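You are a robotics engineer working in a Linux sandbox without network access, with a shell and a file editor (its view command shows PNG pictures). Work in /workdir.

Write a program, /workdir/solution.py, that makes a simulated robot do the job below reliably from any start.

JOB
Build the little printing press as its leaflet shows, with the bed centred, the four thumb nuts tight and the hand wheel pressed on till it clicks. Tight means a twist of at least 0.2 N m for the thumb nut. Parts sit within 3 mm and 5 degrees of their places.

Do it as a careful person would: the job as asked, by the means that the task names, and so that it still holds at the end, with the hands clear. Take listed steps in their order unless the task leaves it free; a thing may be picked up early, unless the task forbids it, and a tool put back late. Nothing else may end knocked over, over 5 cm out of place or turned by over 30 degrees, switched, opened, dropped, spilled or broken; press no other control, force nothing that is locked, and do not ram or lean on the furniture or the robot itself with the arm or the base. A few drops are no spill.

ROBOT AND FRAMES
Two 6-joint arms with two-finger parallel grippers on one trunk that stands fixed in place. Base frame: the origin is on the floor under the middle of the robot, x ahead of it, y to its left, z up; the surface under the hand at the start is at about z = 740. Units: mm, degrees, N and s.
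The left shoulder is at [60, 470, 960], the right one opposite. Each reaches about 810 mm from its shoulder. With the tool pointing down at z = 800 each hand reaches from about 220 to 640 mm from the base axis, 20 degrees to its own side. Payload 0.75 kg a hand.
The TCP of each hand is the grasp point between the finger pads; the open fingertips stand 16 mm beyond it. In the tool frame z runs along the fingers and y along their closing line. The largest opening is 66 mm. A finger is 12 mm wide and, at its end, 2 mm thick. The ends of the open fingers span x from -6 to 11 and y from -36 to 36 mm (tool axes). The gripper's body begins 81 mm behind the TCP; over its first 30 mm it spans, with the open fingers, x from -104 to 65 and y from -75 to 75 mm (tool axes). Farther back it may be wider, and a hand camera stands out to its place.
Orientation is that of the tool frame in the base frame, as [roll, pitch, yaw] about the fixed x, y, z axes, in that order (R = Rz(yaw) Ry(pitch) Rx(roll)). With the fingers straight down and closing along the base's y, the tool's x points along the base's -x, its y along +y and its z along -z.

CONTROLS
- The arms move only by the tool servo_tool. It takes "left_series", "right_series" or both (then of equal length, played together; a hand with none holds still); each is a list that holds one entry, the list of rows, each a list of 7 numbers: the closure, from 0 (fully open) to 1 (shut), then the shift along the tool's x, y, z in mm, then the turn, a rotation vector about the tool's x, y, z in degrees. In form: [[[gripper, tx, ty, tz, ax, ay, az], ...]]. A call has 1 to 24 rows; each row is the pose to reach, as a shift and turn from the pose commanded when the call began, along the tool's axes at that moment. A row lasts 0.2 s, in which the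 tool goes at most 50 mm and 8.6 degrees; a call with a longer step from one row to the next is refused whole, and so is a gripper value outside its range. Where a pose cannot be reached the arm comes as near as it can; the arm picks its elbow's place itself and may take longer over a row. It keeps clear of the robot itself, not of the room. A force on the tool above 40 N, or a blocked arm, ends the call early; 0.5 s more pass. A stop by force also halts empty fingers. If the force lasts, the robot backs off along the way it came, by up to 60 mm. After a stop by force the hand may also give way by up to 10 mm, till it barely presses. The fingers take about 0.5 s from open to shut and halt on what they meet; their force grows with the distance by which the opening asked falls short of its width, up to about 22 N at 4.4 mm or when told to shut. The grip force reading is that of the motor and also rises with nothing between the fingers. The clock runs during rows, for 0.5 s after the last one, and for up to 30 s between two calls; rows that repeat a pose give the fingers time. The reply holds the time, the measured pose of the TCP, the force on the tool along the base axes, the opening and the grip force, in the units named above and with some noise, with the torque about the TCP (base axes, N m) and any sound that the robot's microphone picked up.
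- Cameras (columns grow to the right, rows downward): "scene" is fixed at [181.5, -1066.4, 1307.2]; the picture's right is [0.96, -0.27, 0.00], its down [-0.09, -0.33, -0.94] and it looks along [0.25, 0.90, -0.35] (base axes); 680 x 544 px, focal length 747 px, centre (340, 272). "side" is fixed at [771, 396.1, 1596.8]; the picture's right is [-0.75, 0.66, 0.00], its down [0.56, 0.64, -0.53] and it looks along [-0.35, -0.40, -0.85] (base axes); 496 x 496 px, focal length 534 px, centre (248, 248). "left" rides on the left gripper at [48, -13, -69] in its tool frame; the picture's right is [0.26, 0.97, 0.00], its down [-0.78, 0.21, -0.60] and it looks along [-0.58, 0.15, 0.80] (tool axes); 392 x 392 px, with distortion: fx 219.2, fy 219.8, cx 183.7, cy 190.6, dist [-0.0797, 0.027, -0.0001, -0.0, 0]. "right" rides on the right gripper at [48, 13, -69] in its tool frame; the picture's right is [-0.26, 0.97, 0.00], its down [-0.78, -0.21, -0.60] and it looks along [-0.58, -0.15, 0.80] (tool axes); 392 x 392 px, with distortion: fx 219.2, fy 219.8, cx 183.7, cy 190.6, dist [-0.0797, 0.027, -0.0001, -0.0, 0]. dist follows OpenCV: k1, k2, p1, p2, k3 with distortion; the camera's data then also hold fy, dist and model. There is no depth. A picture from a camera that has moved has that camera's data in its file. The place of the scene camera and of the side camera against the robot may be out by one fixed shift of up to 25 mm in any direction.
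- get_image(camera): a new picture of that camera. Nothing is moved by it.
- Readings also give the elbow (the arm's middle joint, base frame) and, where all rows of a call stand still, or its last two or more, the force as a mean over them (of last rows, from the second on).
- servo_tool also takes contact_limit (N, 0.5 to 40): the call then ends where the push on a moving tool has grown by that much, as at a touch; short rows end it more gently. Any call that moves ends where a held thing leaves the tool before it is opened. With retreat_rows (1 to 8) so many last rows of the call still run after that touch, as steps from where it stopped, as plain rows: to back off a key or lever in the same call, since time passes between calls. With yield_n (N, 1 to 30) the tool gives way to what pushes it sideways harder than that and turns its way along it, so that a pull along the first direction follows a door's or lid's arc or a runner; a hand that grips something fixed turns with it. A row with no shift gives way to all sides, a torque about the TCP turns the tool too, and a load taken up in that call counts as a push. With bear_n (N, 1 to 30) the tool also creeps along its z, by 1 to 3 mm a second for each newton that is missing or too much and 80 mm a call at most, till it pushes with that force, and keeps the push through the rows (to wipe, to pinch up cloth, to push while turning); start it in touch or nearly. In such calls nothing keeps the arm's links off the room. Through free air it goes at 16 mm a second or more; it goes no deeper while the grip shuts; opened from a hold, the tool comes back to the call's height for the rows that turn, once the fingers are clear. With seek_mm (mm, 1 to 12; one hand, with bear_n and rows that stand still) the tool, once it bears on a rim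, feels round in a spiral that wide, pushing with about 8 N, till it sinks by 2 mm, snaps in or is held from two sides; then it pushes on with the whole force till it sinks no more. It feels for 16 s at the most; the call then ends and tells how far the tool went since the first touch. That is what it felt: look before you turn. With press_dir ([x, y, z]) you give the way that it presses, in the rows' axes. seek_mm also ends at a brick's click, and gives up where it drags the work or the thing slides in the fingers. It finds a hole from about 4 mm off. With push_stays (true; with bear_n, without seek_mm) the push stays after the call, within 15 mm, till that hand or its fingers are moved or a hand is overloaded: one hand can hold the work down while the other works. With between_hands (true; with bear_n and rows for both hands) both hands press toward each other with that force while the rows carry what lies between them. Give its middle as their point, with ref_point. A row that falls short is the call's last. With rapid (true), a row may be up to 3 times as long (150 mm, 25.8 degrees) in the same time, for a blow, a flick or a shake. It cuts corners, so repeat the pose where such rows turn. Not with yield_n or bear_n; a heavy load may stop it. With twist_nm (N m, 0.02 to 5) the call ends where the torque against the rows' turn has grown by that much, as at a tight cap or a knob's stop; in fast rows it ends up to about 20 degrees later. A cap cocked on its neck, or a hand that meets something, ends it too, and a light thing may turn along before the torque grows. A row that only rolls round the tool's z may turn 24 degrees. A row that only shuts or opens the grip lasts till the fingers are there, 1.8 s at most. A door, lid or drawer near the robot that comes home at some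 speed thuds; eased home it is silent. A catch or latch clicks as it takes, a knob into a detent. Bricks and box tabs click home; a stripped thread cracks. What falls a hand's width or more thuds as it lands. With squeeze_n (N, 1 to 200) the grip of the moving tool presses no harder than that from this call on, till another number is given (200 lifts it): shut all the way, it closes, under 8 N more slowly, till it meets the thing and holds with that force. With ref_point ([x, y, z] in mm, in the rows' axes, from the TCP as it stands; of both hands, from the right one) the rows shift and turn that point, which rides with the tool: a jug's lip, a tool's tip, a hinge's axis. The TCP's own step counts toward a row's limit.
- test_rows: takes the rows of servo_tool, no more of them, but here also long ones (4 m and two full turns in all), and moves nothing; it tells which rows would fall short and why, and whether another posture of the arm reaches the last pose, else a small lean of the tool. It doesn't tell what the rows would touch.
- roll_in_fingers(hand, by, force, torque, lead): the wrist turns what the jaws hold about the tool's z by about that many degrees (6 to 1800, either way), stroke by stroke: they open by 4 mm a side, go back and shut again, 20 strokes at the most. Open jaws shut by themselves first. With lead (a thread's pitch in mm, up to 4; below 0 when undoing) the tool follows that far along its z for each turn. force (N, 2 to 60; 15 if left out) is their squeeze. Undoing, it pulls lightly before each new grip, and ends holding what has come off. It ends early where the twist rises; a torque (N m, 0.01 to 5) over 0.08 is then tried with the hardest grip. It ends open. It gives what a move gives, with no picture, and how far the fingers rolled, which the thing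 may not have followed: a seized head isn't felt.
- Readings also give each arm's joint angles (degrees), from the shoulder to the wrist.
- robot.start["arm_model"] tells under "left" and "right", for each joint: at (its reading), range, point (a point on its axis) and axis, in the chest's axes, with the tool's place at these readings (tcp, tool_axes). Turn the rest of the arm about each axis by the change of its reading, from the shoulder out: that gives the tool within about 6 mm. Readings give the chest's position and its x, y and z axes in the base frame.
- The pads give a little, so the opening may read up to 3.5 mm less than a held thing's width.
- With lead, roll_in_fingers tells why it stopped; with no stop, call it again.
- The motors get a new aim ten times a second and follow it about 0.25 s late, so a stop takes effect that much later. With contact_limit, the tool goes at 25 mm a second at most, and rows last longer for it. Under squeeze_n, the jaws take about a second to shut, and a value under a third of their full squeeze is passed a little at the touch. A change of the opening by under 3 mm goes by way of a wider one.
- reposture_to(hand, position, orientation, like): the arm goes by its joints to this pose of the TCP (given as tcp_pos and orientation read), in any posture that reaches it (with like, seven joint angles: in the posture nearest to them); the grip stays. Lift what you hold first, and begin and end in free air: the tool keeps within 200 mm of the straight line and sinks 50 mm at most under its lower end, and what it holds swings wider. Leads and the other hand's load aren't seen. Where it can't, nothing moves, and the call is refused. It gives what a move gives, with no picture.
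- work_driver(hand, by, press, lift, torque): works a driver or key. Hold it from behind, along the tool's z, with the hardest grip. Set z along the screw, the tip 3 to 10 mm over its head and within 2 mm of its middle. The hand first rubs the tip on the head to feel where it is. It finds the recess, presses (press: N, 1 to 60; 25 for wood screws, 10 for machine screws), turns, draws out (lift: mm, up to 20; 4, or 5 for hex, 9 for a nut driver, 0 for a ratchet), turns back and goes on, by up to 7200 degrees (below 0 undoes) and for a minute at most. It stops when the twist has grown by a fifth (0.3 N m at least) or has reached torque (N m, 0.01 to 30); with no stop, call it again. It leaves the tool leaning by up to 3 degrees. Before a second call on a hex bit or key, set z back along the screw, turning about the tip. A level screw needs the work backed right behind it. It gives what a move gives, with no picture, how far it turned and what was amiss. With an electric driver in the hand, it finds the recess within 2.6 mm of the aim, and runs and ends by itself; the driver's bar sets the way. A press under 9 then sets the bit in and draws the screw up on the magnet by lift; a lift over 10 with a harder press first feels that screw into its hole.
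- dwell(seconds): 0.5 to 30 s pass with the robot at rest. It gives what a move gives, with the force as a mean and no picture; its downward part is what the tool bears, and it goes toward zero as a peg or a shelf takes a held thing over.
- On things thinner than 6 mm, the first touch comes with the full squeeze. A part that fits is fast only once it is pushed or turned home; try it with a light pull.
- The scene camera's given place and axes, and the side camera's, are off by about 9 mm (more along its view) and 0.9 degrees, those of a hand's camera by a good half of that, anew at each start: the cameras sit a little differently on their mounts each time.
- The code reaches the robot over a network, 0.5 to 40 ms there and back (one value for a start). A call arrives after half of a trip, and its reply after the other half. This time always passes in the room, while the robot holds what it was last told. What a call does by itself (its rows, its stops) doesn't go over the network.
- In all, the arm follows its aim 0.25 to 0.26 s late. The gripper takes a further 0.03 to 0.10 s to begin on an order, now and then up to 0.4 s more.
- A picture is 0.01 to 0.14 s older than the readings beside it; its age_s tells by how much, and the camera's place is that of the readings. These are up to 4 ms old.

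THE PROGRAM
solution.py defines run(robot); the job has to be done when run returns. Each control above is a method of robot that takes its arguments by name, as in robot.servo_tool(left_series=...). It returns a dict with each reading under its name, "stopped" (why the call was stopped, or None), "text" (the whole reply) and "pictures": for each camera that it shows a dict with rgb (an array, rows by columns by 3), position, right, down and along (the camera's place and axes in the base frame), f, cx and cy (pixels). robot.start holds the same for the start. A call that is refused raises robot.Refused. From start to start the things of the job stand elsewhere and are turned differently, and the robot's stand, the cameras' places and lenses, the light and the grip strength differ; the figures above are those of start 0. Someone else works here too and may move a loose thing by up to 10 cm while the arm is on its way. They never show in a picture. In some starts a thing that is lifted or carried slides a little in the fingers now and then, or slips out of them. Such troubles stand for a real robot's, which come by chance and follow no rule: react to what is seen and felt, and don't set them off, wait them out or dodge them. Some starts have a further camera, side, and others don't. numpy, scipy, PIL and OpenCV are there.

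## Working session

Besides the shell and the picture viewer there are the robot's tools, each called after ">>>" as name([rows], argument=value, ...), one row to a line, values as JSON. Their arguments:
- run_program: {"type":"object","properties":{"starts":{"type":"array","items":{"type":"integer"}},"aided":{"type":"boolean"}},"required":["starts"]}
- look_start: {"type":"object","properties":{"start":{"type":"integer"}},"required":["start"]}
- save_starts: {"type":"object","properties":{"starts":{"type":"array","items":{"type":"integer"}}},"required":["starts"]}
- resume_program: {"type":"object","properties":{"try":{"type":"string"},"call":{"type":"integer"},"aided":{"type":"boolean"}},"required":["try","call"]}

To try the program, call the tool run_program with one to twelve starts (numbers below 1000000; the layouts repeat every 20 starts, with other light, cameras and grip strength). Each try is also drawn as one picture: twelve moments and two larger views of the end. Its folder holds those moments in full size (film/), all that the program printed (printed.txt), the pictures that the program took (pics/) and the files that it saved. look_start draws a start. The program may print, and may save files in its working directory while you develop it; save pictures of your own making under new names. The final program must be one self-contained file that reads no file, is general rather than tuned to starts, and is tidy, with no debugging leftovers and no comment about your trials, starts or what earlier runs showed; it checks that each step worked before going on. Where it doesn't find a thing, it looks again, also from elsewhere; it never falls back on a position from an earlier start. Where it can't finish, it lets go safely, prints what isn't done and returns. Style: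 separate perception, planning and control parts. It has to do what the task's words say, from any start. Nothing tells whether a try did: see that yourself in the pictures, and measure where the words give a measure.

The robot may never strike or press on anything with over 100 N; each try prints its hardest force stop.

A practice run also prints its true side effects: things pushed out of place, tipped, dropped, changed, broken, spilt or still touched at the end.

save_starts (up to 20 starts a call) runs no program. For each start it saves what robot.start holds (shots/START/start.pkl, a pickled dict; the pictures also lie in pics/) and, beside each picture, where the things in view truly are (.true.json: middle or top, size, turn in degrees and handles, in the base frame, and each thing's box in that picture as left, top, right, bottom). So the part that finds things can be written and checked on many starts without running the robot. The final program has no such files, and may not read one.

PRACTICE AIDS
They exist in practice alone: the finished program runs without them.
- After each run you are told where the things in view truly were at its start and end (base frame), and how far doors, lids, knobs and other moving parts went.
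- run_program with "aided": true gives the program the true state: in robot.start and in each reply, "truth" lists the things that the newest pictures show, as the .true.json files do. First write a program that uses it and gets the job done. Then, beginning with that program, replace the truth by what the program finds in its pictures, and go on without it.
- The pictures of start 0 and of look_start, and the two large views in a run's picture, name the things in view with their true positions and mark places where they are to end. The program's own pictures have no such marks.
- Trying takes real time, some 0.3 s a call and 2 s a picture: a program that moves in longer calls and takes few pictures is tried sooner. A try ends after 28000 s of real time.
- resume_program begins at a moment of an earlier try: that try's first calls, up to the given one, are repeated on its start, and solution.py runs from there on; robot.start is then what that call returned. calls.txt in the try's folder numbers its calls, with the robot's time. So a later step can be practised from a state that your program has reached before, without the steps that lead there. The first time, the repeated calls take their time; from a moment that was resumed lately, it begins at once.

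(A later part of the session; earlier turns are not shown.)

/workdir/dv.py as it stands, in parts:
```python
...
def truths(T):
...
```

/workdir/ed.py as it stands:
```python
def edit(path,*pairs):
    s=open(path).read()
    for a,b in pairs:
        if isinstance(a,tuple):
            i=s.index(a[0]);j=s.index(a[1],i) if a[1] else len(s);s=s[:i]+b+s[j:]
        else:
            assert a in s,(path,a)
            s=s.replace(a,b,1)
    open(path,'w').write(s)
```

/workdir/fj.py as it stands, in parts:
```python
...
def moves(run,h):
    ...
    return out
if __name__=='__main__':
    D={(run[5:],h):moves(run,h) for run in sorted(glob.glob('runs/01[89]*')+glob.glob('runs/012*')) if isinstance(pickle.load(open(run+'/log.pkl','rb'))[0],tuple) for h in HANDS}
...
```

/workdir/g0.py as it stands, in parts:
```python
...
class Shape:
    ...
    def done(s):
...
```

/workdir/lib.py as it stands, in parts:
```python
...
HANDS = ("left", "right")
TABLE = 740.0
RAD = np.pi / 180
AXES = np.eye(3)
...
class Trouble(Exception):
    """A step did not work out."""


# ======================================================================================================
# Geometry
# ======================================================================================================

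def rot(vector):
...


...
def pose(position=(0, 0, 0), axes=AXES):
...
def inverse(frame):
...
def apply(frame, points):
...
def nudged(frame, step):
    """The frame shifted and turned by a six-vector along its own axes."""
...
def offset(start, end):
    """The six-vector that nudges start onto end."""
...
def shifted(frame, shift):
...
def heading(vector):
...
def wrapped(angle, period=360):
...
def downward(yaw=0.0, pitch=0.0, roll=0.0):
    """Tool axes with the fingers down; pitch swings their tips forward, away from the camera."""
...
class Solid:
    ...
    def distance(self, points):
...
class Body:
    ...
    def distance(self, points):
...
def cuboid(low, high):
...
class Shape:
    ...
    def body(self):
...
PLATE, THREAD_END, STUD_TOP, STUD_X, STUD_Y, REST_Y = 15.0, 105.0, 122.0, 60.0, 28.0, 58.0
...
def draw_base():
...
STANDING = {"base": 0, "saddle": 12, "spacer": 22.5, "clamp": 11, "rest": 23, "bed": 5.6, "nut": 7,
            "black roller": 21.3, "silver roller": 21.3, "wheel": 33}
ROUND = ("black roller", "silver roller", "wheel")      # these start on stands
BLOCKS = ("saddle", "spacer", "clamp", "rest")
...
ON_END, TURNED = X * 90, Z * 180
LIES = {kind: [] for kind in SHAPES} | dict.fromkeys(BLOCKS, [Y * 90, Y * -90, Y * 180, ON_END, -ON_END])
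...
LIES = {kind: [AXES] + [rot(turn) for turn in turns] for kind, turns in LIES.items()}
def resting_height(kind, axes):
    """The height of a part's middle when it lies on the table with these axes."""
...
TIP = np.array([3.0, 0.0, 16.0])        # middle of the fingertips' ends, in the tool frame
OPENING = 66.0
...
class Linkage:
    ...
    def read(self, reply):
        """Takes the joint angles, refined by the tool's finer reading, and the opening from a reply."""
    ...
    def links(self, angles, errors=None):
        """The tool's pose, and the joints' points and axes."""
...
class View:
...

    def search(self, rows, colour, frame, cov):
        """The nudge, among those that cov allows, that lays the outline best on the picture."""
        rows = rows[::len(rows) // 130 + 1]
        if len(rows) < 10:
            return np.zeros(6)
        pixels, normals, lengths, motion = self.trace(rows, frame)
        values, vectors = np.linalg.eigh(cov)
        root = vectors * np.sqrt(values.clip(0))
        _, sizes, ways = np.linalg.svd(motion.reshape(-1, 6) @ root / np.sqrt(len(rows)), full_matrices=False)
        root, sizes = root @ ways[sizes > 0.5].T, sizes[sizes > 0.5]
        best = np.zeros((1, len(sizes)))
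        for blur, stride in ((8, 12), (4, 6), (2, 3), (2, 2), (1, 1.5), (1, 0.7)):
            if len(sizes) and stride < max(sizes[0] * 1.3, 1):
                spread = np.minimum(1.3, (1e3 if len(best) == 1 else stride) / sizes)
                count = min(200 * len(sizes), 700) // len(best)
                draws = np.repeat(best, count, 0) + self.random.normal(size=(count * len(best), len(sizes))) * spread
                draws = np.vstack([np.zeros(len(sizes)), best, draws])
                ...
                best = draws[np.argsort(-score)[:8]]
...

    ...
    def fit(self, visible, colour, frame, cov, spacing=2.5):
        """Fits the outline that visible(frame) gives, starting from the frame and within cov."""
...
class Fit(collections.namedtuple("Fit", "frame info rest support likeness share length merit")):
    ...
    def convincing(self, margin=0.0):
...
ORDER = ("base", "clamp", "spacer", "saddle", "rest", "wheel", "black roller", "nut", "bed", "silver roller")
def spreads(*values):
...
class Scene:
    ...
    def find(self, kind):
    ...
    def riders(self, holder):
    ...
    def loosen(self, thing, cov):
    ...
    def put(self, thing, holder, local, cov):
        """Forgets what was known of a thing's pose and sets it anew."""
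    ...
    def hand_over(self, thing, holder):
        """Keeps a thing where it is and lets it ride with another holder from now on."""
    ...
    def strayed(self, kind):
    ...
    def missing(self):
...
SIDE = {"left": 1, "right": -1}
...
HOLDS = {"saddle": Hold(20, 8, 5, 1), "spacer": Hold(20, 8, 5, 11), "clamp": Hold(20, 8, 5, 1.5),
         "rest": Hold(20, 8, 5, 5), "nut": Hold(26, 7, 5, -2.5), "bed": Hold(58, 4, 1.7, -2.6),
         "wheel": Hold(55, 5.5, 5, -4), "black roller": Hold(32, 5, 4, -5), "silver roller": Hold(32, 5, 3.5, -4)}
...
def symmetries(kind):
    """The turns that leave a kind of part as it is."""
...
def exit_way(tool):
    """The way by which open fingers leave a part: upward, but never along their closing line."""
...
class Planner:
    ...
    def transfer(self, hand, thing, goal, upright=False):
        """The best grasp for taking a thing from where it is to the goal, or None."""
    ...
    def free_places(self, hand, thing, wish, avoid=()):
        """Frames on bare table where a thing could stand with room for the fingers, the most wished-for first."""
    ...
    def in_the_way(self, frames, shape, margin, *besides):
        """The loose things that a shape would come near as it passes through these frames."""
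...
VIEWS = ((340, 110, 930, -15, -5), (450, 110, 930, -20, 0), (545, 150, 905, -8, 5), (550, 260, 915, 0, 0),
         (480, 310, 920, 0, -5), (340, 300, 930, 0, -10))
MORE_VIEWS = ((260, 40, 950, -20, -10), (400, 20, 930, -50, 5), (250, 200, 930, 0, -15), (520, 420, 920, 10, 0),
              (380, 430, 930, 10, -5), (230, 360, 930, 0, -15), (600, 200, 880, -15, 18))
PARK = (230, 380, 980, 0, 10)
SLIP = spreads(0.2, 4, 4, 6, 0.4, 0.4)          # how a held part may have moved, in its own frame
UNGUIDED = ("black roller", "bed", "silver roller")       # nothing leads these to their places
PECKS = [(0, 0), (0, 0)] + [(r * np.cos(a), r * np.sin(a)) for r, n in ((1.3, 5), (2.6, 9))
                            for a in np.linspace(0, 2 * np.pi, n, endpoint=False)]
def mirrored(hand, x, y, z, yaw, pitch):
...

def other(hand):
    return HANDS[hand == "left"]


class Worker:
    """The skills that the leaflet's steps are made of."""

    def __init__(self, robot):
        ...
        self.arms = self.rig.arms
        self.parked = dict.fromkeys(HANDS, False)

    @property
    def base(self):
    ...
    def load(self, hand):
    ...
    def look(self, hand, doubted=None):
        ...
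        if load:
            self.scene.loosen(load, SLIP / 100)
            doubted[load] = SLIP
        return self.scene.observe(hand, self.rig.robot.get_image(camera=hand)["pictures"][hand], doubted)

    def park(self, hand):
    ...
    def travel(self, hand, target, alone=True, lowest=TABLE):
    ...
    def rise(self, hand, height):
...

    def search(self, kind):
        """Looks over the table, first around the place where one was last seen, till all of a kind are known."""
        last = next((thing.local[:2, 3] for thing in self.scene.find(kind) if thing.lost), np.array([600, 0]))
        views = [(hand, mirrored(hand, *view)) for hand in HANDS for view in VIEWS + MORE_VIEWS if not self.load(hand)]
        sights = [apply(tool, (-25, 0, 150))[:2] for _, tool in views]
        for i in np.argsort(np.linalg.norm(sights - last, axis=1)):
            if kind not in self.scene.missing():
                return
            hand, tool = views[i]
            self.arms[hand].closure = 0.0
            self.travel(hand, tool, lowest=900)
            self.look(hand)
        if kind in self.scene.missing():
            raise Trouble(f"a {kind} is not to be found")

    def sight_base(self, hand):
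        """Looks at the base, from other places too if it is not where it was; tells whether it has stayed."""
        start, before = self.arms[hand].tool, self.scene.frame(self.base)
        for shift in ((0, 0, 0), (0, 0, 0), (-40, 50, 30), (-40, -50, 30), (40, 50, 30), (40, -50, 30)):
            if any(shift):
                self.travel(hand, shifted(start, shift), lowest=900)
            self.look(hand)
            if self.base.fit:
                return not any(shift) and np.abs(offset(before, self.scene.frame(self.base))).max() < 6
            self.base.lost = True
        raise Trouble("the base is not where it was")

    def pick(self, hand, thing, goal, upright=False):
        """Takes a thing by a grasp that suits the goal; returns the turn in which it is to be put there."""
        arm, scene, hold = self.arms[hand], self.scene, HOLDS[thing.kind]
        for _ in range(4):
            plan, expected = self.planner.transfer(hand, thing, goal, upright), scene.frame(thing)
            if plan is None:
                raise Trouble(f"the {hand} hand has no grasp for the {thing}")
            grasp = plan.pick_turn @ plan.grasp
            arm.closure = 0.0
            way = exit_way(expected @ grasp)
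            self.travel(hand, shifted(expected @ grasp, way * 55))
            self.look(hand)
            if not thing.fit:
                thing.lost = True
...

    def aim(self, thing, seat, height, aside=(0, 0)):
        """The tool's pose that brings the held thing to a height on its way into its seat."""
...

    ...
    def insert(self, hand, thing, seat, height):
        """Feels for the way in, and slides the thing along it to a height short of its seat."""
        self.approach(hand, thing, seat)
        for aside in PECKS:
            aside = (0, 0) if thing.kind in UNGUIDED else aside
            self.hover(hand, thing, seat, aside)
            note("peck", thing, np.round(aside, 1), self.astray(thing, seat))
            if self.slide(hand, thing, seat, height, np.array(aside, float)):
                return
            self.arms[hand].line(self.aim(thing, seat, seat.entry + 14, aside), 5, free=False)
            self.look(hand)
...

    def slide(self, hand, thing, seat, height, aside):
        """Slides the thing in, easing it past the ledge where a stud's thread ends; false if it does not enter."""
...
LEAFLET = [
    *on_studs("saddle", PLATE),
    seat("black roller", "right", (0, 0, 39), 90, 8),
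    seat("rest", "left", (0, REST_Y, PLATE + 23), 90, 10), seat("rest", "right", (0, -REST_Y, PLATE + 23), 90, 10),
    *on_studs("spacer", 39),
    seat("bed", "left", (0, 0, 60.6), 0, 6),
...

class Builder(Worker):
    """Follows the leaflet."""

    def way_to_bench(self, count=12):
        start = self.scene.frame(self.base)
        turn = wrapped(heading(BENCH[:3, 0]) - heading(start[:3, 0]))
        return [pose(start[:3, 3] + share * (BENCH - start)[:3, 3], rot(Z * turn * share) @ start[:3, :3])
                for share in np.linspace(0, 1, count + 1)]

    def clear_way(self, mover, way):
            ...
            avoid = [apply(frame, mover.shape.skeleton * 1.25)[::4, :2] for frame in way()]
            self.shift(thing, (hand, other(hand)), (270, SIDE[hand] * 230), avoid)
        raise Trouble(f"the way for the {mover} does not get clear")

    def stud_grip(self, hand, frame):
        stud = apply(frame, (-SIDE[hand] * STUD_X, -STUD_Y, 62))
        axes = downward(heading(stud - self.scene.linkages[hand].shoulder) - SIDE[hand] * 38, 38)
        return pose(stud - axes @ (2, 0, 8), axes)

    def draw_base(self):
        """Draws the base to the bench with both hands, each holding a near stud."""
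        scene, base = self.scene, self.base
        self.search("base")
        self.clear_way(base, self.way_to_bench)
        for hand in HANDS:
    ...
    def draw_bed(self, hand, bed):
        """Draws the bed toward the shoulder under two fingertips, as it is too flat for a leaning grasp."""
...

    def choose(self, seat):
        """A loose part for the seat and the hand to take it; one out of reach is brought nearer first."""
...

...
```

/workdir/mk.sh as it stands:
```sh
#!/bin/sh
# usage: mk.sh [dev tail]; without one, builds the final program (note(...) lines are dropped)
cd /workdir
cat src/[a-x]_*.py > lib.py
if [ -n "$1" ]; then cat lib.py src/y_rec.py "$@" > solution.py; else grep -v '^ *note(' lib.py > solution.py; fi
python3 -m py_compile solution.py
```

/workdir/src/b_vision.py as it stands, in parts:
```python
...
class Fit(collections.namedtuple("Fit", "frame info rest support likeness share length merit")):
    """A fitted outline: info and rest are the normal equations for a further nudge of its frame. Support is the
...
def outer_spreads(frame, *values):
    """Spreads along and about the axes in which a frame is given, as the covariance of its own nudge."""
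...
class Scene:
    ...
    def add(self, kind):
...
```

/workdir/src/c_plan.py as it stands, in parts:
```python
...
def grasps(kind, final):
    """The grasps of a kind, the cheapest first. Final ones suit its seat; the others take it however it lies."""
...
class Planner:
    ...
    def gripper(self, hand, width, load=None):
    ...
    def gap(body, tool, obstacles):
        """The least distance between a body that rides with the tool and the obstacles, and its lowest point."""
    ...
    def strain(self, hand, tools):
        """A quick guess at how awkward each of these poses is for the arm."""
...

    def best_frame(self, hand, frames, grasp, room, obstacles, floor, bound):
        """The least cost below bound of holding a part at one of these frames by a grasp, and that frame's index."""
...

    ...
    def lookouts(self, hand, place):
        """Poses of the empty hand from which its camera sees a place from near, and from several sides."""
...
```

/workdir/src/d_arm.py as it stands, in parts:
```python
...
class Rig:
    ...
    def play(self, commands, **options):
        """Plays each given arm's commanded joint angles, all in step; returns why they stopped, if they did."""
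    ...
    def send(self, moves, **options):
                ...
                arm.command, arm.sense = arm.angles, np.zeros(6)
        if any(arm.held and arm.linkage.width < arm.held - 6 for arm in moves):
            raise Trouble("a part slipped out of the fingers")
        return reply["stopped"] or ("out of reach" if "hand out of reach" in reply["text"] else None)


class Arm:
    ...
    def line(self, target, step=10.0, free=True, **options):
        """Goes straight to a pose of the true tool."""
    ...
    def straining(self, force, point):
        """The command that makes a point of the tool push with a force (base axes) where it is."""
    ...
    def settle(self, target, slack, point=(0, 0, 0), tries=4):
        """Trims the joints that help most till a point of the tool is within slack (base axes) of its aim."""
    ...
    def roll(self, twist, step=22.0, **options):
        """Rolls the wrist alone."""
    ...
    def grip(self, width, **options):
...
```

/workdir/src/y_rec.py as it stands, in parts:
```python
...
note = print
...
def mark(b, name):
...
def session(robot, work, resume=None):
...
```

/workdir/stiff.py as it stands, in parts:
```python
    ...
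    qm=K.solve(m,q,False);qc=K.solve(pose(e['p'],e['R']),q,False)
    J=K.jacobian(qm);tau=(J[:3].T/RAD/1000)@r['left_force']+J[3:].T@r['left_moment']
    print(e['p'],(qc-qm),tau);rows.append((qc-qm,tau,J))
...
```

```bash
cd /workdir && python3 - <<'E'
from ed import edit
edit('src/d_arm.py',
('''        if any(arm.held and arm.linkage.width < arm.held - 6 for arm in moves):
''','''        if any(arm.held and (arm.linkage.width < arm.held - 6 or "left the tool" in reply["text"]) for arm in moves):
'''))
edit('src/e_hand.py',
("SLIP = spreads(0.2, 4, 4, 6, 0.4, 0.4)          # how a held part may have moved, in its own frame",
 "SLIP = (4, 0.2, 4, 0.4, 6, 0.4)                 # how a held part may have moved, in the tool's axes"),
("        self.parked = dict.fromkeys(HANDS, False)\n","        self.parked = dict.fromkeys(HANDS, False)\n        self.asides = {hand: np.zeros(2) for hand in HANDS}     # how far off the studs have been found\n"),
('''            self.scene.loosen(load, SLIP / 100)
            doubted[load] = SLIP
''','''            doubted[load] = outer_spreads(load.local, *SLIP)
            self.scene.loosen(load, doubted[load] / 100)
'''),
(("    def search(self","    def aim(self"),'''    def search(self, kind):
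        """Looks till all of a kind are known: where a picture hints at one, where one last was, then everywhere."""
        scene, tried = self.scene, []
        lasts = [scene.frame(thing)[:3, 3] for thing in scene.strayed(kind)]
        views = [(hand, mirrored(hand, *view)) for hand in HANDS for view in MORE_VIEWS + VIEWS]
        if lasts:
            views.sort(key=lambda view: np.linalg.norm(apply(view[1], (-25, 0, 150))[:2] - lasts[0][:2]))
        while views and kind in scene.missing():
            hints = [place for _, hinted, place in sorted(scene.hints, key=lambda hint: -hint[0]) if hinted == kind]
            places = [place for place in hints + lasts if all(np.linalg.norm((place - old)[:2]) > 30 for old in tried)]
            if places and len(tried) < 8:
                tried.append(places[0])
                tour = [(hand, tool) for hand in nearest_hands(places[0]) for tool in self.planner.lookouts(hand, places[0])][:3]
            else:
                tour = [views.pop(0)]
            for hand, tool in tour:
                if kind in scene.missing():
                    self.peer(hand, tool)

    def peer(self, hand, tool):
        self.arms[hand].closure = 0.0
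        try:
            self.travel(hand, tool, lowest=890)
        except Trouble:
            return
        self.look(hand)

    def sight_base(self, hand):
        """Looks at the base, from other places too if it is not where it was; tells whether it has stayed."""
        start, before = self.arms[hand].tool, self.scene.frame(self.base)
        for shift in ((0, 0, 0), (0, 0, 0), (-40, 50, 30), (-40, -50, 30), (40, 50, 30), (40, -50, 30)):
            if any(shift):
                self.travel(hand, shifted(start, shift), lowest=900)
            self.look(hand)
            if self.base.fit or sum(bool(thing.fit and thing.fit.convincing(0.14)) for thing in self.scene.riders(self.base)) > 1:
                return not any(shift) and np.abs(offset(before, self.scene.frame(self.base))).max() < 6
            self.base.lost = True
        raise Trouble("the base is not where it was")

    def pick(self, hand, thing, goals, final=False):
        """Takes a thing by a grasp that suits one of the goals; returns the frame at which it is to be put."""
        arm, scene = self.arms[hand], self.scene
        for _ in range(4):
            plan, expected = self.planner.transfer(hand, thing, goals, final), scene.frame(thing)
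            if plan is None:
                raise Trouble(f"the {hand} hand has no grasp for the {thing}")
            grasp, tool = plan.grasp, plan.turn @ plan.grasp.tool
            arm.closure = 0.0
            way = exit_way(expected @ tool)
            self.travel(hand, shifted(expected @ tool, way * 55))
            self.look(hand)
            if not thing.fit:
                thing.lost = True
                raise Trouble(f"the {thing} is not where it was")
            if np.abs(offset(expected, scene.frame(thing))).max() < 8:
                break
        arm.closure = max(1 - (grasp.width + 2 * grasp.room) / OPENING, 0)
        arm.line(shifted(scene.frame(thing) @ tool, way * 26))
        self.look(hand)
        target, slack = scene.frame(thing) @ tool, min(1.5, grasp.room / 3)
        arm.settle(shifted(target, way * 24), (slack, slack, 4, 2, 2, 2), tries=2)
        arm.line(target, 5)
        arm.settle(target, (1.5, 1.5, 1.2, 2, 2, 2), tries=2)
        arm.grip(0, squeeze_n=200)
        note("pick", hand, thing, scene.frame(thing)[:3, 3], "tilt", round(np.degrees(np.arccos(-target[2, 2]))), grasp.width, arm.linkage.width, self.rig.reply["clock"])
        if not grasp.width - 5 < arm.linkage.width < grasp.width + 3.5:
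            scene.loosen(thing, spreads(3, 3, 1, 1, 1, 3))
            raise Trouble(f"the fingers did not close on the {thing}")
        local = inverse(arm.tool) @ scene.frame(thing) @ plan.turn
        local[:3, :3] = rot(np.cross(local[:3, :3] @ grasp.tool[:3, 1], Y) / RAD) @ local[:3, :3]
        local[1, 3] = inverse(grasp.tool)[1, 3]
        scene.put(thing, hand, local, outer_spreads(local, 2, 0.3, 1.5, 0.5, 2, 0.5))
        thing.grasp, arm.held = grasp, arm.linkage.width
        self.rise(hand, 35)
        self.look(hand)
        return plan.goal

    def release(self, hand, thing, holder, local, cov):
        """Lets go of a thing that stands at a pose in its new holder, and draws the hand up."""
        self.arms[hand].grip(thing.grasp.width + 2 * HOLDS[thing.kind].ease)
        self.scene.put(thing, holder, local, cov)
        self.rise(hand, 40)

    def set_down(self, hand, thing, frame):
        """Stands the held thing on the table."""
        arm, scene = self.arms[hand], self.scene
        self.travel(hand, shifted(frame, Z * 35) @ inverse(thing.local))
        self.look(hand)
        arm.line(shifted(frame, Z * 8) @ inverse(thing.local))
        arm.settle(shifted(frame, Z * 6) @ inverse(thing.local), (6, 6, 2, 2, 2, 6), thing.local[:3, 3], 2)
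        arm.line(shifted(frame, Z * -1.5) @ inverse(thing.local), 3, free=False)
        frame = pose((*scene.frame(thing)[:2, 3], frame[2, 3]), frame[:3, :3])
        self.release(hand, thing, None, frame, outer_spreads(frame, 3, 3, 0.2, 0.2, 0.2, 3))
        self.look(hand)

    def shift(self, thing, hands, wish, avoid=()):
        """Moves a loose thing to a free place near the wished-for one, and stands it upright there. One that cannot be
        righted in one go is stood on its end, or else moved as it lies. Tells whether any of this could be done."""
        planner, up = self.planner, self.scene.frame(thing)[2, :3]
        lies = [AXES, max(LIES[thing.kind], key=lambda lie: lie[2] @ up)]
        if thing.kind in BLOCKS and abs(up[1]) < 0.7 and lies[1] is not AXES:
            lies.insert(1, rot(ON_END))
        for lie, hand in itertools.product(lies, hands):
            for frames in planner.free_places(hand, thing, lie, wish, avoid):
                if lie is lies[1] and len(lies) == 3 and planner.transfer(hand, thing, frames):
                    upright = planner.free_places(hand, thing, AXES, frames[0][:2, 3], avoid)[0]
                    frames = [frame for frame in frames if planner.transfer(hand, thing, upright, frame=frame)]
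                if frames and planner.transfer(hand, thing, frames):
                    self.set_down(hand, thing, self.pick(hand, thing, frames))
                    return True
        return False

'''),
('''def other(hand):
    return HANDS[hand == "left"]
''','''def other(hand):
    return HANDS[hand == "left"]


def nearest_hands(place):
    return HANDS if place[1] > 0 else HANDS[::-1]
'''),
('''        for aside in PECKS:
            aside = (0, 0) if thing.kind in UNGUIDED else aside
''','''        on_studs = thing.kind in ("saddle", "spacer", "clamp", "nut")
        for peck in PECKS:
            aside = np.multiply(peck, thing.kind not in UNGUIDED) + self.asides[hand] * on_studs
'''),
('''            if self.slide(hand, thing, seat, height, np.array(aside, float)):
                return
''','''            if self.slide(hand, thing, seat, height, aside):
                self.asides[hand] += on_studs * 0.4 * (self.astray(thing, seat)[:2].clip(-1.5, 1.5) - self.asides[hand])
                return
'''),
)
s=open('src/e_hand.py').read()
s+='''
    def around(self, hand, nut, height, aside=0.0):
        """The tool's pose, upright and rolled as it is, with the fingers about a nut or that much above it."""
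        axes = self.arms[hand].tool[:3, :3]
        axes = rot(np.cross(axes[:, 2], -Z) / RAD) @ axes
        return pose(self.scene.frame(nut)[:3, 3] + Z * (height + HOLDS["nut"].tip) - axes @ (aside, 0, TIP[2]), axes)

    def regrip(self, hand, nut, twist, aside):
        """Opens the fingers, rolls the wrist back, and takes a nut on its stud anew."""
        arm = self.arms[hand]
        arm.grip(42)
        arm.roll(twist)
        self.look(hand)
        target = self.around(hand, nut, -0.3, aside)
        if arm.tool[2, 3] > target[2, 3] + 6:
            arm.line(target, 6)
        arm.settle(target, (1.2, 1.2, 1.4, 1.5, 1.5, 20), TIP, 3)
        arm.grip(0, squeeze_n=200)
        if not 21 < arm.linkage.width < 29:
            raise Trouble("the fingers did not close on the nut")

    def stroke(self, hand, nut, seat):
        """Turns a nut as far as the wrist goes, slowly where its seat may be near; tells whether it met resistance."""
        arm = self.arms[hand]
        start = arm.twist
        clear = start + (self.astray(nut, seat)[2] - 3.6) / THREAD_PITCH * 360
        stopped = clear > start + 30 and arm.roll(min(clear, WRIST_END), twist_nm=0.2)
        while not stopped and arm.twist < WRIST_END - 8:
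            stopped = arm.roll(min(arm.twist + 180, WRIST_END), 8, twist_nm=0.15)
        nut.local = shifted(nut.local, Z * (start - arm.twist) / 360 * THREAD_PITCH)
        self.scene.loosen(nut, spreads(0, 0, 0.5, 0, 0, 0))
        self.scene.loosen(self.base, spreads(0.5, 0.5, 0, 0, 0, 0.3) * (16 if stopped else 1))
        note("   stroke", round(start), round(arm.twist), self.astray(nut, seat)[:3], self.rig.reply[hand + "_moment"][2], arm.linkage.width, (stopped or "")[:60])
        return bool(stopped)

    def wring(self, hand):
        """Turns a seated nut on by a few degrees at a time; returns the greatest twist that it took."""
        arm, twists = self.arms[hand], []
        for twist in arm.twist + np.arange(3, 22, 3):
            arm.roll(twist, 1.5)
            twists.append(self.rig.reply[hand + "_moment"][2])
            if twists[-1] > TIGHT + 0.08:
                break
        note("   wring", twists, self.rig.reply.get("heard"))
        arm.roll(arm.twist)
        self.scene.loosen(self.base, spreads(2, 2, 0, 0, 0, 1.5))
        return max(twists)

    def screw_down(self, hand, nut, seat):
        """Runs a nut down its stud stroke by stroke, and tightens it."""
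        arm, seated, tries = self.arms[hand], False, 0
        if np.linalg.norm(apply(arm.tool, TIP) - self.scene.frame(nut)[:3, 3]) > 50:
            place = self.scene.frame(nut)[:3, 3]
            self.travel(hand, pose(place + Z * 60, downward(heading(place - arm.linkage.shoulder) / 2)))
            self.sight_base(hand)
        for _ in range(18):
            self.regrip(hand, nut, -30 if seated else -WRIST_END, 2.5 if seated else 1)
            if not seated:
                seated = self.stroke(hand, nut, seat)
                continue
            twist, tries = self.wring(hand), tries + 1
            if twist > TIGHT - 0.02 * (tries - 1):
                arm.grip(42)
                self.rise(hand, 40)
                self.look(hand)
                note("tight", twist, self.astray(nut, seat), self.rig.reply["clock"])
                if self.astray(nut, seat)[2] > 4.5:
                    raise Trouble("a nut binds before it is down")
                return
            seated = twist > 0.2
        raise Trouble("a nut does not get tight")

    def press_on(self, hand, wheel, seat):
        """Presses the wheel on, harder and harder till it clicks, and then draws the roller back to its middle."""
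        arm, way = self.arms[hand], -self.scene.frame(self.base)[:3, :3] @ seat.way[:, 2]
        for force in range(4, 32, 3):
            self.rig.play({arm: [arm.straining(way * force, wheel.local[:3, 3])] * 3})
            clicked = "click" in str(self.rig.reply.get("heard"))
            note("   press", force, self.astray(wheel, seat), self.rig.reply[hand + "_force"], self.rig.reply.get("heard"))
            if clicked or self.astray(wheel, seat)[2] < -9:
                break
        self.rig.play({arm: [arm.straining(way * 0, wheel.local[:3, 3])] * 2})
        self.scene.loosen(self.base, spreads(4, 4, 0, 0, 0, 2))
        self.look(hand)
        note("pressed", self.astray(wheel, seat))
        if not clicked:
            raise Trouble("the wheel does not click home")
        arm.settle(self.aim(wheel, seat, 0), (1, 1, 2, 3, 3, 3), wheel.local[:3, 3], 2)
'''
s=s.replace('PECKS = ','THREAD_PITCH, WRIST_END = 1.25, 165\nTIGHT = 0.32                                    # N m as read: the twist asked for, and the wrist\'s own friction\nPECKS = ',1)
open('src/e_hand.py','w').write(s)

edit('src/f_job.py',
('''    """Follows the leaflet."""
''','''    """Follows the leaflet."""

    def __init__(self, robot):
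        super().__init__(robot)
        self.mounted = {}       # the part that sits at each step's seat
'''),
('''            self.shift(thing, (hand, other(hand)), (270, SIDE[hand] * 230), avoid)
''','''            if not self.shift(thing, (hand, other(hand)), (270, SIDE[hand] * 230), avoid):
                break
'''),
('''        stud = apply(frame, (-SIDE[hand] * STUD_X, -STUD_Y, 62))
''','''        stud = apply(frame, (-SIDE[hand] * STUD_X, -STUD_Y, 62 if len(self.mounted) < 6 else 114))
'''),
('''        self.search("base")
        self.clear_way''','''        self.require("base")
        self.clear_way'''),
('''        scene, base = self.scene, self.base
        self.require("base")
''','''        self.require("base")
        scene, base = self.scene, self.base
'''),
(("    def choose(self",None),'''    def require(self, kind):
        """The things of a kind that are yet to be mounted; they are looked for if need be."""
        self.search(kind)
        things = [thing for thing in self.scene.find(kind) if not thing.lost and thing not in self.mounted.values()]
        if not things:
            raise Missing(f"a {kind} is not to be found")
        return things

    def goal(self, seat):
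        return self.scene.frame(self.base) @ shifted(seat.local, Z * SHORT.get(seat.kind, 0))

    def choose(self, seat):
        """A part for the seat and the hand to take it. One that has tipped over or is out of reach is dealt with first."""
        scene = self.scene
        for _ in range(6):
            things = self.require(seat.kind)
            thing = max(things, key=lambda t: 1e3 * self.on_base(t) + SIDE[seat.hand] * scene.frame(t)[1, 3])
            place = scene.frame(thing)[:3, 3]
            hands = nearest_hands(place)
            for hand in dict.fromkeys((seat.hand, hands[0])):
                if self.planner.transfer(hand, thing, [self.goal(seat)], True):
                    return hand, thing
            if not any(self.planner.transfer(hand, thing, [self.goal(seat)], True, self.goal(seat)) for hand in HANDS):
                self.draw_base()
            elif seat.kind == "bed" and np.linalg.norm((place - scene.linkages[hands[0]].shoulder)[:2]) > 540:
                self.draw_bed(hands[0], thing)
            elif not self.shift(thing, dict.fromkeys((seat.hand, *hands)), (350, SIDE[seat.hand] * 220)):
                self.make_room(thing)
        raise Trouble(f"no hand gets a grasp on the {seat.kind}")

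    def on_base(self, thing):
        return np.abs((inverse(self.scene.frame(self.base)) @ self.scene.frame(thing))[:2, 3]).max() < 90

    def make_room(self, thing):
        """Moves away a loose part that stands too near for the fingers to get at a thing."""
        frame = self.scene.frame(thing)
        keep_out = [frame[:3, 3] + cuboid((-80, -80, 0), (80, 80, 1)).corners]
        for margin in (10, 25, 50):
            for neighbour in self.planner.in_the_way([frame], thing.shape, margin, self.base, thing):
                hands = nearest_hands(frame[:3, 3])
                if self.shift(neighbour, hands, (300, SIDE[hands[0]] * 260), keep_out):
                    return
        raise Trouble(f"the fingers cannot get at the {thing}")

    def place(self, seat):
        """Fetches a part and puts it at its seat; returns it, once a picture has shown it there."""
        hand, thing = self.choose(seat)
        goal = self.goal(seat)
        turned = seat._replace(local=seat.local @ inverse(goal) @ self.pick(hand, thing, [goal], True))
        self.insert(hand, thing, turned, SHORT.get(seat.kind, 0))
        if seat.kind == "wheel":
            self.press_on(hand, thing, turned)
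        level = self.astray(thing, turned)[2] if seat.kind == "nut" else 0
        self.release(hand, thing, self.base, shifted(seat.local, Z * level), spreads(0.4, 0.4, 0.4 + level / 6, 0.3, 0.3, 0.3))
        self.scene.loosen(self.base, spreads(1, 1, 0, 0, 0, 0.7))
        self.look(hand, {thing: spreads(2, 2, 2, 1, 1, 2)})
        astray = self.astray(thing, seat)
        note("seated", thing, astray, thing.fit and np.array(thing.fit[3:6]) * 100, self.rig.reply["clock"])
        if np.linalg.norm(astray[:2 if seat.kind == "nut" else 3]) > 2.4 or np.abs(astray[3:]).max() > 4:
            self.scene.hand_over(thing, None)
            raise Trouble(f"the {thing} does not sit at its place")
        return thing

    def mount(self, step):
        seat = LEAFLET[step]
        self.require("base")
        if step not in self.mounted:
            self.mounted[step] = self.place(seat)
        if seat.kind == "nut":
            self.screw_down(seat.hand, self.mounted[step], seat)

    def put_away(self, hand, thing):
        """Stands a held part on a free place, lying in any way in which the grasp allows."""
        self.rise(hand, max(905 - self.arms[hand].tool[2, 3], 10))
        obstacles, grasp = self.planner.obstacles(thing), thing.grasp._replace(tool=inverse(thing.local))
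        for lie in LIES[thing.kind]:
            for frames in self.planner.free_places(hand, thing, lie, (330, SIDE[hand] * 230)):
                frames = np.concatenate([frame @ symmetries(thing.kind) for frame in frames])
                _, i = self.planner.best_frame(hand, frames, grasp, HOLDS[thing.kind].ease, obstacles, TABLE, 60)
                if i is not None:
                    return self.set_down(hand, thing, frames[i])
        raise Trouble(f"there is no place for the {thing}")

    def free_hands(self):
        """Empties the hands and draws them up, after a step has failed."""
        for hand, arm in self.arms.items():
            thing = self.load(hand)
            if thing:
                arm.grip(0)
                if abs(arm.linkage.width - thing.grasp.width) < 5:
                    arm.held = arm.linkage.width
                    self.put_away(hand, thing)
                    continue
                frame = self.scene.frame(thing)
                note("DROPPED", thing, frame[:3, 3])
                self.scene.put(thing, None, pose((*frame[:2, 3], TABLE + STANDING[thing.kind]), frame[:3, :3]), np.eye(6))
                thing.lost = True
            if not self.parked[hand]:
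                arm.grip(min(max(arm.linkage.width + 12, 30), OPENING))
                self.rise(hand, np.clip(900 - arm.tool[2, 3], 5, 50))

    def persist(self, step, *arguments):
        """Tries a step again and again, putting right what each failure has left."""
        misses = 0
        for attempt in range(12):
            try:
                if attempt:
                    self.free_hands()
                    for kind in [kind for kind in ORDER if self.scene.strayed(kind)]:
                        self.search(kind)
                return step(*arguments)
            except Trouble as trouble:
                note("TROUBLE", trouble, self.rig.reply["clock"])
                misses += isinstance(trouble, Missing)
                if attempt == 11 or misses > 1:
                    raise

    def withdraw(self):
        self.free_hands()
        for hand in HANDS:
            self.park(hand)


def run(robot):
    builder, step = Builder(robot), 0
    try:
        builder.persist(builder.survey)
        builder.persist(builder.draw_base)
        for step in range(len(LEAFLET)):
            builder.persist(builder.mount, step)
        print("The press is built.")
    except Trouble as trouble:
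        print(f"Stopped, because {trouble}. Not done: " + ", ".join(seat.kind for seat in LEAFLET[step:]) + ".")
    try:
        builder.persist(builder.withdraw)
    except Trouble as trouble:
        print(f"The hands could not be cleared: {trouble}.")
'''),
('''class Builder(''','''SHORT = {"saddle": 4, "nut": 10, "wheel": 5}        # how far short of its seat a part's slide ends


class Builder('''),
)
edit('src/a_core.py',('''    """A step did not work out."""
''','''    """A step did not work out."""


class Missing(Trouble):
    """A part is nowhere to be seen."""
'''))
E
cat > t1.py <<'E'
def work(b):
    try:
        b.persist(b.survey); mark(b, "survey")
        b.persist(b.draw_base); mark(b, "base")
        for step in range(len(LEAFLET)):
            b.persist(b.mount, step); mark(b, f"{step} {LEAFLET[step].kind}")
        print("BUILT")
    except Trouble as t:
        print("GAVE UP", t)
    b.persist(b.withdraw)
def run(robot):
    session(robot, work)
E
./mk.sh t1.py; grep -n "HOLDS\[.*\]\.width\|hold\.width\|Dropped" lib.py; python3 -m pyflakes lib.py 2>&1 | grep -v "'note'" | head
```

```text
python3.13: No module named pyflakes
```

```bash
cd /workdir && ls shots | head -30; ls shots/0 shots/0/pics; cat > mock.py <<'E'
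"""mock.py START [tip...]: runs the job's planning and control on believed truth, with a perfect arm"""
from dv import *
import traceback
QUIET=True
def note(*a):
    if not QUIET or a[0] in('TROUBLE','pick','DROPPED'): print(*a)
GOOD=Fit(np.eye(4),None,None,1,1,1,1000,1)
def make(n):
    start=pickle.load(open(f'shots/{n}/start.pkl','rb'))
    class R: pass
    R.start=start;R.Refused=type('Refused',(Exception,),{})
    b=Builder(R);S=b.scene
    T={}
    for f in glob.glob(f'shots/{n}/**/*.true.json',recursive=True):
        d=json.load(open(f));d=d if isinstance(d,list) else d['things']
        for t in d:
            if 'centre' in t: T[t['name'],tuple(np.round(t['centre']))]=t
    for k,F in truths(T.values())+[('wheel',pose((552,-230,773),rot(Z*180)))]:
        if k in ROUND: S.stands.append(F[:3,3])
        if k=='base' and abs(wrapped(heading(F[:3,0])+90))>45: F=F@pose(axes=rot(Z*180))
        S.put(S.add(k),None,F,np.eye(6))
    b.clock=0;b.last=None;b.warn=set()
    tr=b.planner.transfer
    def transfer(*a,**k):
        p=tr(*a,**k)
        if p: b.last=p
        return p
    b.planner.transfer=transfer
    def send(moves,**o):
        stopped=None
        for arm,(rows,cmd) in moves.items():
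            O=arm.linkage.links(arm.command)[0];prev=np.zeros(6)
            for r in rows:
                r=np.array(r[1:]);d=offset(nudged(np.eye(4),prev),nudged(np.eye(4),r));prev=r
                assert np.linalg.norm(d[:3])<=50 and (np.linalg.norm(d[3:])<=8.6 or np.abs(d[:5]).max()<1e-6 and abs(d[5])<=24),d
            assert len(rows)<=24
            w=OPENING*(1-arm.closure)
            if arm.closure==1:
                tip=apply(arm.tool,TIP);L=b.load(arm.hand)
                near=min(S.things,key=lambda t:t.shape.body.distance(apply(inverse(S.frame(t)),tip[None])))
                w=L.grasp.width if L else 8 if near.kind=='base' else 26 if near.kind=='nut' else b.last.grasp.width
                if 'twist_nm' in o and near.local[2,3]<115: stopped='torque'
            arm.linkage.width=w
            q0=arm.angles;arm.command=cmd;arm.linkage.angles=cmd-arm.bias-arm.sense*arm.PLAY if np.abs(cmd-arm.bias-arm.sense*arm.PLAY-q0).max()>0.01 else q0
            if sys._getframe(2).f_code.co_name=='press_on': arm.linkage.angles=q0
            lim=arm.linkage.limits
            assert (arm.angles>lim[:,0]).all() and (arm.angles<lim[:,1]).all(),arm.angles
            tip=apply(arm.tool,TIP)
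            for t in S.things:
                if t.holder in HANDS or t.shape.body.distance(apply(inverse(S.frame(t)),tip[None]))<3: continue
                F=S.frame(t);g,low=b.planner.gap(b.planner.gripper(arm.hand,w),arm.tool,[(t.shape.body,inverse(F),apply(F,t.shape.skeleton))])
                who=[f.name for f in traceback.extract_stack()[-6:-1]]
                if (g<1.5 or low<TABLE) and (t,who[0]) not in b.warn: b.warn.add((t,who[0]));print('   NEAR',arm.hand,t,round(g,1),round(low,1),who)
        b.clock+=0.5+0.2*len(rows)
        b.rig.reply={'clock':round(b.clock),'heard':'click','left_force':0,'right_force':0,'left_moment':[0,0,.45],'right_moment':[0,0,.45]}
        return stopped
    b.rig.send=send
    def look(hand,doubted=None):
        b.clock+=1.5
        for t in S.things: t.fit=GOOD;t.lost=False
    b.look=look
    return b
def tip(b,kind,turn,i=0):
    t=b.scene.find(kind)[i];A=t.local[:3,:3]@rot(turn);p=t.local[:2,3]+((-70,0) if kind=='wheel' else 0);t.local=pose((*p,TABLE+resting_height(kind,rot(turn))),A)
def job(b,steps=range(16)):
    b.persist(b.draw_base)
    b.base.local=pose((320,12,TABLE),rot(Z*-98))
    for s in steps: b.persist(b.mount,s)
    b.persist(b.withdraw)
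if __name__=='__main__':
    for n in eval(sys.argv[1]):
        t0=time.time();b=make(n);print('=====',n,b.scene.missing())
        if len(sys.argv)>2: exec(sys.argv[2])
        try: job(b)
        except Trouble as t: print('GAVE UP',t)
        print('clock',round(b.clock),'cpu',round(time.time()-t0))
E
python3 mock.py "[0]"
```

```text
0
1
10
11
12
13
14
15
16
17
18
19
2
3
4
5
6
7
8
9
shots/0:
pics
start.pkl

shots/0/pics:
000_left.json
000_left.png
000_left.true.json
000_right.json
000_right.png
000_right.true.json
000_scene.json
000_scene.png
000_scene.true.json
000_side.json
000_side.png
000_side.true.json
===== 0 []
pick left saddle [352. 134. 752.] tilt 0 20 20 11
pick right saddle [398. -75. 752.] tilt 0 20 20 38
pick left nut [435.  73. 747.] tilt 0 26 26 63
pick right nut [561. -79. 747.] tilt 20 26 26 92
stud 8
stud 8
drag None [462.8  29.8 740. ] -93.0 [462.8  29.8 740. ] -93.0000039659043 [438.   91.2 802. ] [431.7 -28.7 802. ] [8, 8]
drag None [356.3  16.4 740. ] -103.12500128891891 [356.3  16.4 740. ] -103.12500495151261 [342.6  81.2 802. ] [315.4 -35.6 802. ] [8, 8]
drag None [305.  10. 740.] -108.0 [305.  10. 740.] -108.00000060908809 [296.9  75.7 802. ] [259.8 -38.4 802. ] [8, 8]
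pick left saddle [245.1 249.9 752. ] tilt 8 20 20 167
peck saddle [0. 0.] [  0.    0.  110.5  -0.1   0.1  -0. ]
   slide 105.5 None [ -0.    0.  105.5   0.   -0.    0. ] 0
   slide 101.0 -0.0 [ -0.   0. 101.   0.   0.   0.] 0
   slide 85.5 -0.0 [-0.   0.  85.5  0.   0.   0. ] 0
   slide 65.5 -0.0 [-0.   0.  65.5  0.   0.   0. ] 0
   slide 45.5 -0.0 [-0.   0.  45.5  0.   0.   0. ] 0
   slide 25.5 -0.0 [-0.   0.  25.5  0.   0.   0. ] 0
   slide 5.5 -0.0 [-0.   0.   5.5  0.   0.   0. ] 0
   slide 1.5 -0.0 [-0.   0.   1.5  0.   0.   0. ] 0
seated saddle [-0.  0.  0.  0.  0.  0.] [100 100 100] 192
pick right saddle [ 275.1 -229.9  752. ] tilt 0 20 20 206
peck saddle [0. 0.] [  0.    0.2 110.5  -0.   -0.2   0. ]
   slide 105.5 None [ -0.   -0.  105.5  -0.   -0.   -0. ] 0
   slide 101.0 -0.0 [  0.   0. 101.   0.  -0.  -0.] 0
   slide 85.5 -0.0 [ 0.   0.  85.5  0.  -0.  -0. ] 0
   slide 65.5 -0.0 [ 0.   0.  65.5  0.  -0.  -0. ] 0
   slide 45.5 -0.0 [ 0.   0.  45.5  0.  -0.  -0. ] 0
   slide 25.5 -0.0 [ 0.   0.  25.5  0.  -0.  -0. ] 0
   slide 5.5 -0.0 [ 0.   0.   5.5  0.  -0.  -0. ] 0
   slide 1.5 -0.0 [ 0.   0.   1.5  0.  -0.  -0. ] 0
seated saddle [0. 0. 0. 0. 0. 0.] [100 100 100] 231
pick right black roller [ 614.  -150.   761.3] tilt 24 32 32 245
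peck black roller [0. 0.] [-0.2  0.  11.7  0.   0.  -0. ]
   slide 6.5 None [ 0.   0.   6.5 -0.  -0.  -0. ] 0
   slide 2.0 -0.0 [ 0.1 -0.   1.9 -0.  -0.  -0. ] 0
   slide -2.1 -0.1 [ 0.4 -0.  -2.4 -0.  -0.1 -0. ] 0
seated black roller [0. 0. 0. 0. 0. 0.] [100 100 100] 263
pick left rest [361. 318. 763.] tilt 0 20 20 277
peck rest [0. 0.] [-0.   0.  13.5 -0.   0.1  0. ]
   slide 8.5 None [-0.   0.   8.5  0.   0.   0. ] 0
   slide 4.0 -0.0 [-0.  0.  4.  0.  0.  0.] 0
   slide -1 -0.0 [-0.  0. -1.  0.  0.  0.] 0
seated rest [0. 0. 0. 0. 0. 0.] [100 100 100] 296
pick right rest [ 527. -287.  763.] tilt 0 20 20 311
peck rest [0. 0.] [-0.1 -0.2 13.5 -0.1 -0.  -0. ]
   slide 8.5 None [-0.  -0.2  8.5 -0.   0.  -0. ] 0
   slide 4.0 -0.0 [-0.  -0.2  4.  -0.   0.  -0. ] 0
   slide -1 -0.0 [-0.  -0.2 -1.  -0.   0.  -0. ] 0
seated rest [0. 0. 0. 0. 0. 0.] [100 100 100] 332
pick left spacer [348.  201.  762.5] tilt 0 20 20 346
peck spacer [-0.  0.] [ 0.1 -0.  86.5 -0.1  0.1  0. ]
   slide 81.5 None [ 0.1 -0.1 81.5 -0.  -0.   0. ] 0
   slide 77.0 0.0 [ 0.1 -0.1 77.  -0.  -0.   0. ] 0
   slide 61.5 0.0 [ 0.1 -0.1 61.5 -0.  -0.   0. ] 0
   slide 41.5 0.0 [ 0.1 -0.1 41.5 -0.  -0.   0. ] 0
   slide 21.5 0.0 [ 0.1 -0.1 21.5 -0.  -0.   0. ] 0
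   slide 1.5 0.0 [ 0.  -0.1  1.5 -0.  -0.   0. ] 0
   slide -2.5 0.0 [ 0.  -0.  -2.5 -0.  -0.   0. ] 0
seated spacer [-0.  0.  0.  0.  0.  0.] [100 100 100] 369
pick right spacer [ 422.  -150.   762.5] tilt 0 20 20 383
peck spacer [0. 0.] [-0.1  0.  86.5 -0.1 -0.2 -0. ]
   slide 81.5 None [ 0.   0.  81.5  0.  -0.  -0. ] 0
   slide 77.0 -0.0 [ 0.  0. 77.  0. -0. -0.] 0
   slide 61.5 -0.0 [ 0.   0.  61.5  0.  -0.  -0. ] 0
   slide 41.5 -0.0 [ 0.   0.  41.5  0.  -0.  -0. ] 0
   slide 21.5 -0.0 [ 0.   0.  21.5  0.  -0.  -0. ] 0
   slide 1.5 -0.0 [ 0.   0.   1.5  0.  -0.  -0. ] 0
   slide -2.5 -0.0 [ 0.   0.  -2.5  0.  -0.  -0. ] 0
seated spacer [0. 0. 0. 0. 0. 0.] [100 100 100] 405
stud 8
stud 8
stud 8
stud 8
stud 8
stud 8
stud 8
stud 8
stud 8
stud 8
stud 8
stud 8
TROUBLE no hand gets a grasp on the bed 628
stud 8
stud 8
stud 8
stud 8
stud 8
stud 8
stud 8
stud 8
stud 8
stud 8
stud 8
stud 8
TROUBLE no hand gets a grasp on the bed 845
stud 8
stud 8
stud 8
stud 8
stud 8
stud 8
stud 8
stud 8
stud 8
stud 8
stud 8
stud 8
TROUBLE no hand gets a grasp on the bed 1063
stud 8
stud 8
stud 8
stud 8
stud 8
stud 8
stud 8
stud 8
stud 8
stud 8
stud 8
stud 8
TROUBLE no hand gets a grasp on the bed 1281
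stud 8
stud 8
stud 8
stud 8
stud 8
stud 8
stud 8
stud 8
stud 8
stud 8
stud 8
stud 8
TROUBLE no hand gets a grasp on the bed 1499
stud 8
stud 8
stud 8
stud 8
stud 8
stud 8
stud 8
stud 8
stud 8
stud 8
stud 8
stud 8
TROUBLE no hand gets a grasp on the bed 1717
stud 8
stud 8
stud 8
stud 8
stud 8
stud 8
stud 8
stud 8
stud 8
stud 8
stud 8
stud 8
TROUBLE no hand gets a grasp on the bed 1934
stud 8
stud 8
stud 8
stud 8
stud 8
stud 8
stud 8
stud 8
stud 8
stud 8
stud 8
stud 8
TROUBLE no hand gets a grasp on the bed 2152
stud 8
stud 8
stud 8
stud 8
stud 8
stud 8
stud 8
stud 8
stud 8
stud 8
stud 8
stud 8
TROUBLE no hand gets a grasp on the bed 2370
stud 8
stud 8
stud 8
stud 8
stud 8
stud 8
stud 8
stud 8
stud 8
stud 8
stud 8
stud 8
TROUBLE no hand gets a grasp on the bed 2588
stud 8
stud 8
stud 8
stud 8
stud 8
stud 8
stud 8
stud 8
stud 8
stud 8
stud 8
stud 8
TROUBLE no hand gets a grasp on the bed 2806
stud 8
stud 8
stud 8
stud 8
stud 8
stud 8
stud 8
stud 8
stud 8
stud 8
stud 8
stud 8
TROUBLE no hand gets a grasp on the bed 3023
GAVE UP no hand gets a grasp on the bed
clock 3023 cpu 140
```

```bash
cd /workdir && python3 - <<'E'
from ed import edit
edit('src/f_job.py',
('''            if not any(self.planner.transfer(hand, thing, [self.goal(seat)], True, self.goal(seat)) for hand in HANDS):
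                self.draw_base()
            elif seat.kind == "bed"''','''            if seat.kind == "bed"'''),
('''        self.require("base")
        if step not in''','''        self.require("base")
        if not self.planner.reaches(seat.hand, seat.kind, shifted(self.goal(seat), Z * seat.entry * seat.way[2, 2])):
            self.draw_base()
        if step not in'''))
edit('src/c_plan.py',
("    def best_frame(self",'''    def reaches(self, hand, kind, frame):
        """Whether a hand can hold a kind of part at this frame from straight above."""
        return np.isfinite(self.strain(hand, frame @ symmetries(kind) @ grasps(kind, True)[0].tool).min())

    def best_frame(self'''))
edit('mock.py',("GOOD=","import dv;dv.note=note\nGOOD="),("'TROUBLE','pick','DROPPED'): print(*a)","'TROUBLE','DROPPED'): print(*a)\n    elif a[0]=='pick': print(a[1][0]+':'+str(a[2])+(f'/{a[5]}' if a[5] else '')+(f'w{a[6]}' if a[2].kind in BLOCKS and a[6]!=20 else ''),end=' ',flush=True)"))
E
./mk.sh t1.py; (python3 mock.py "range(0,20,2)" > v/m0.txt 2>&1 &); python3 mock.py "range(1,20,2)" > v/m1.txt 2>&1; sleep 20; cat v/m0.txt v/m1.txt | cut -c1-330 | head -90
```

```text
Still running in the background as job /tmp/bash_jobs.1000/0538f78ea582 (pid 5716).
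```

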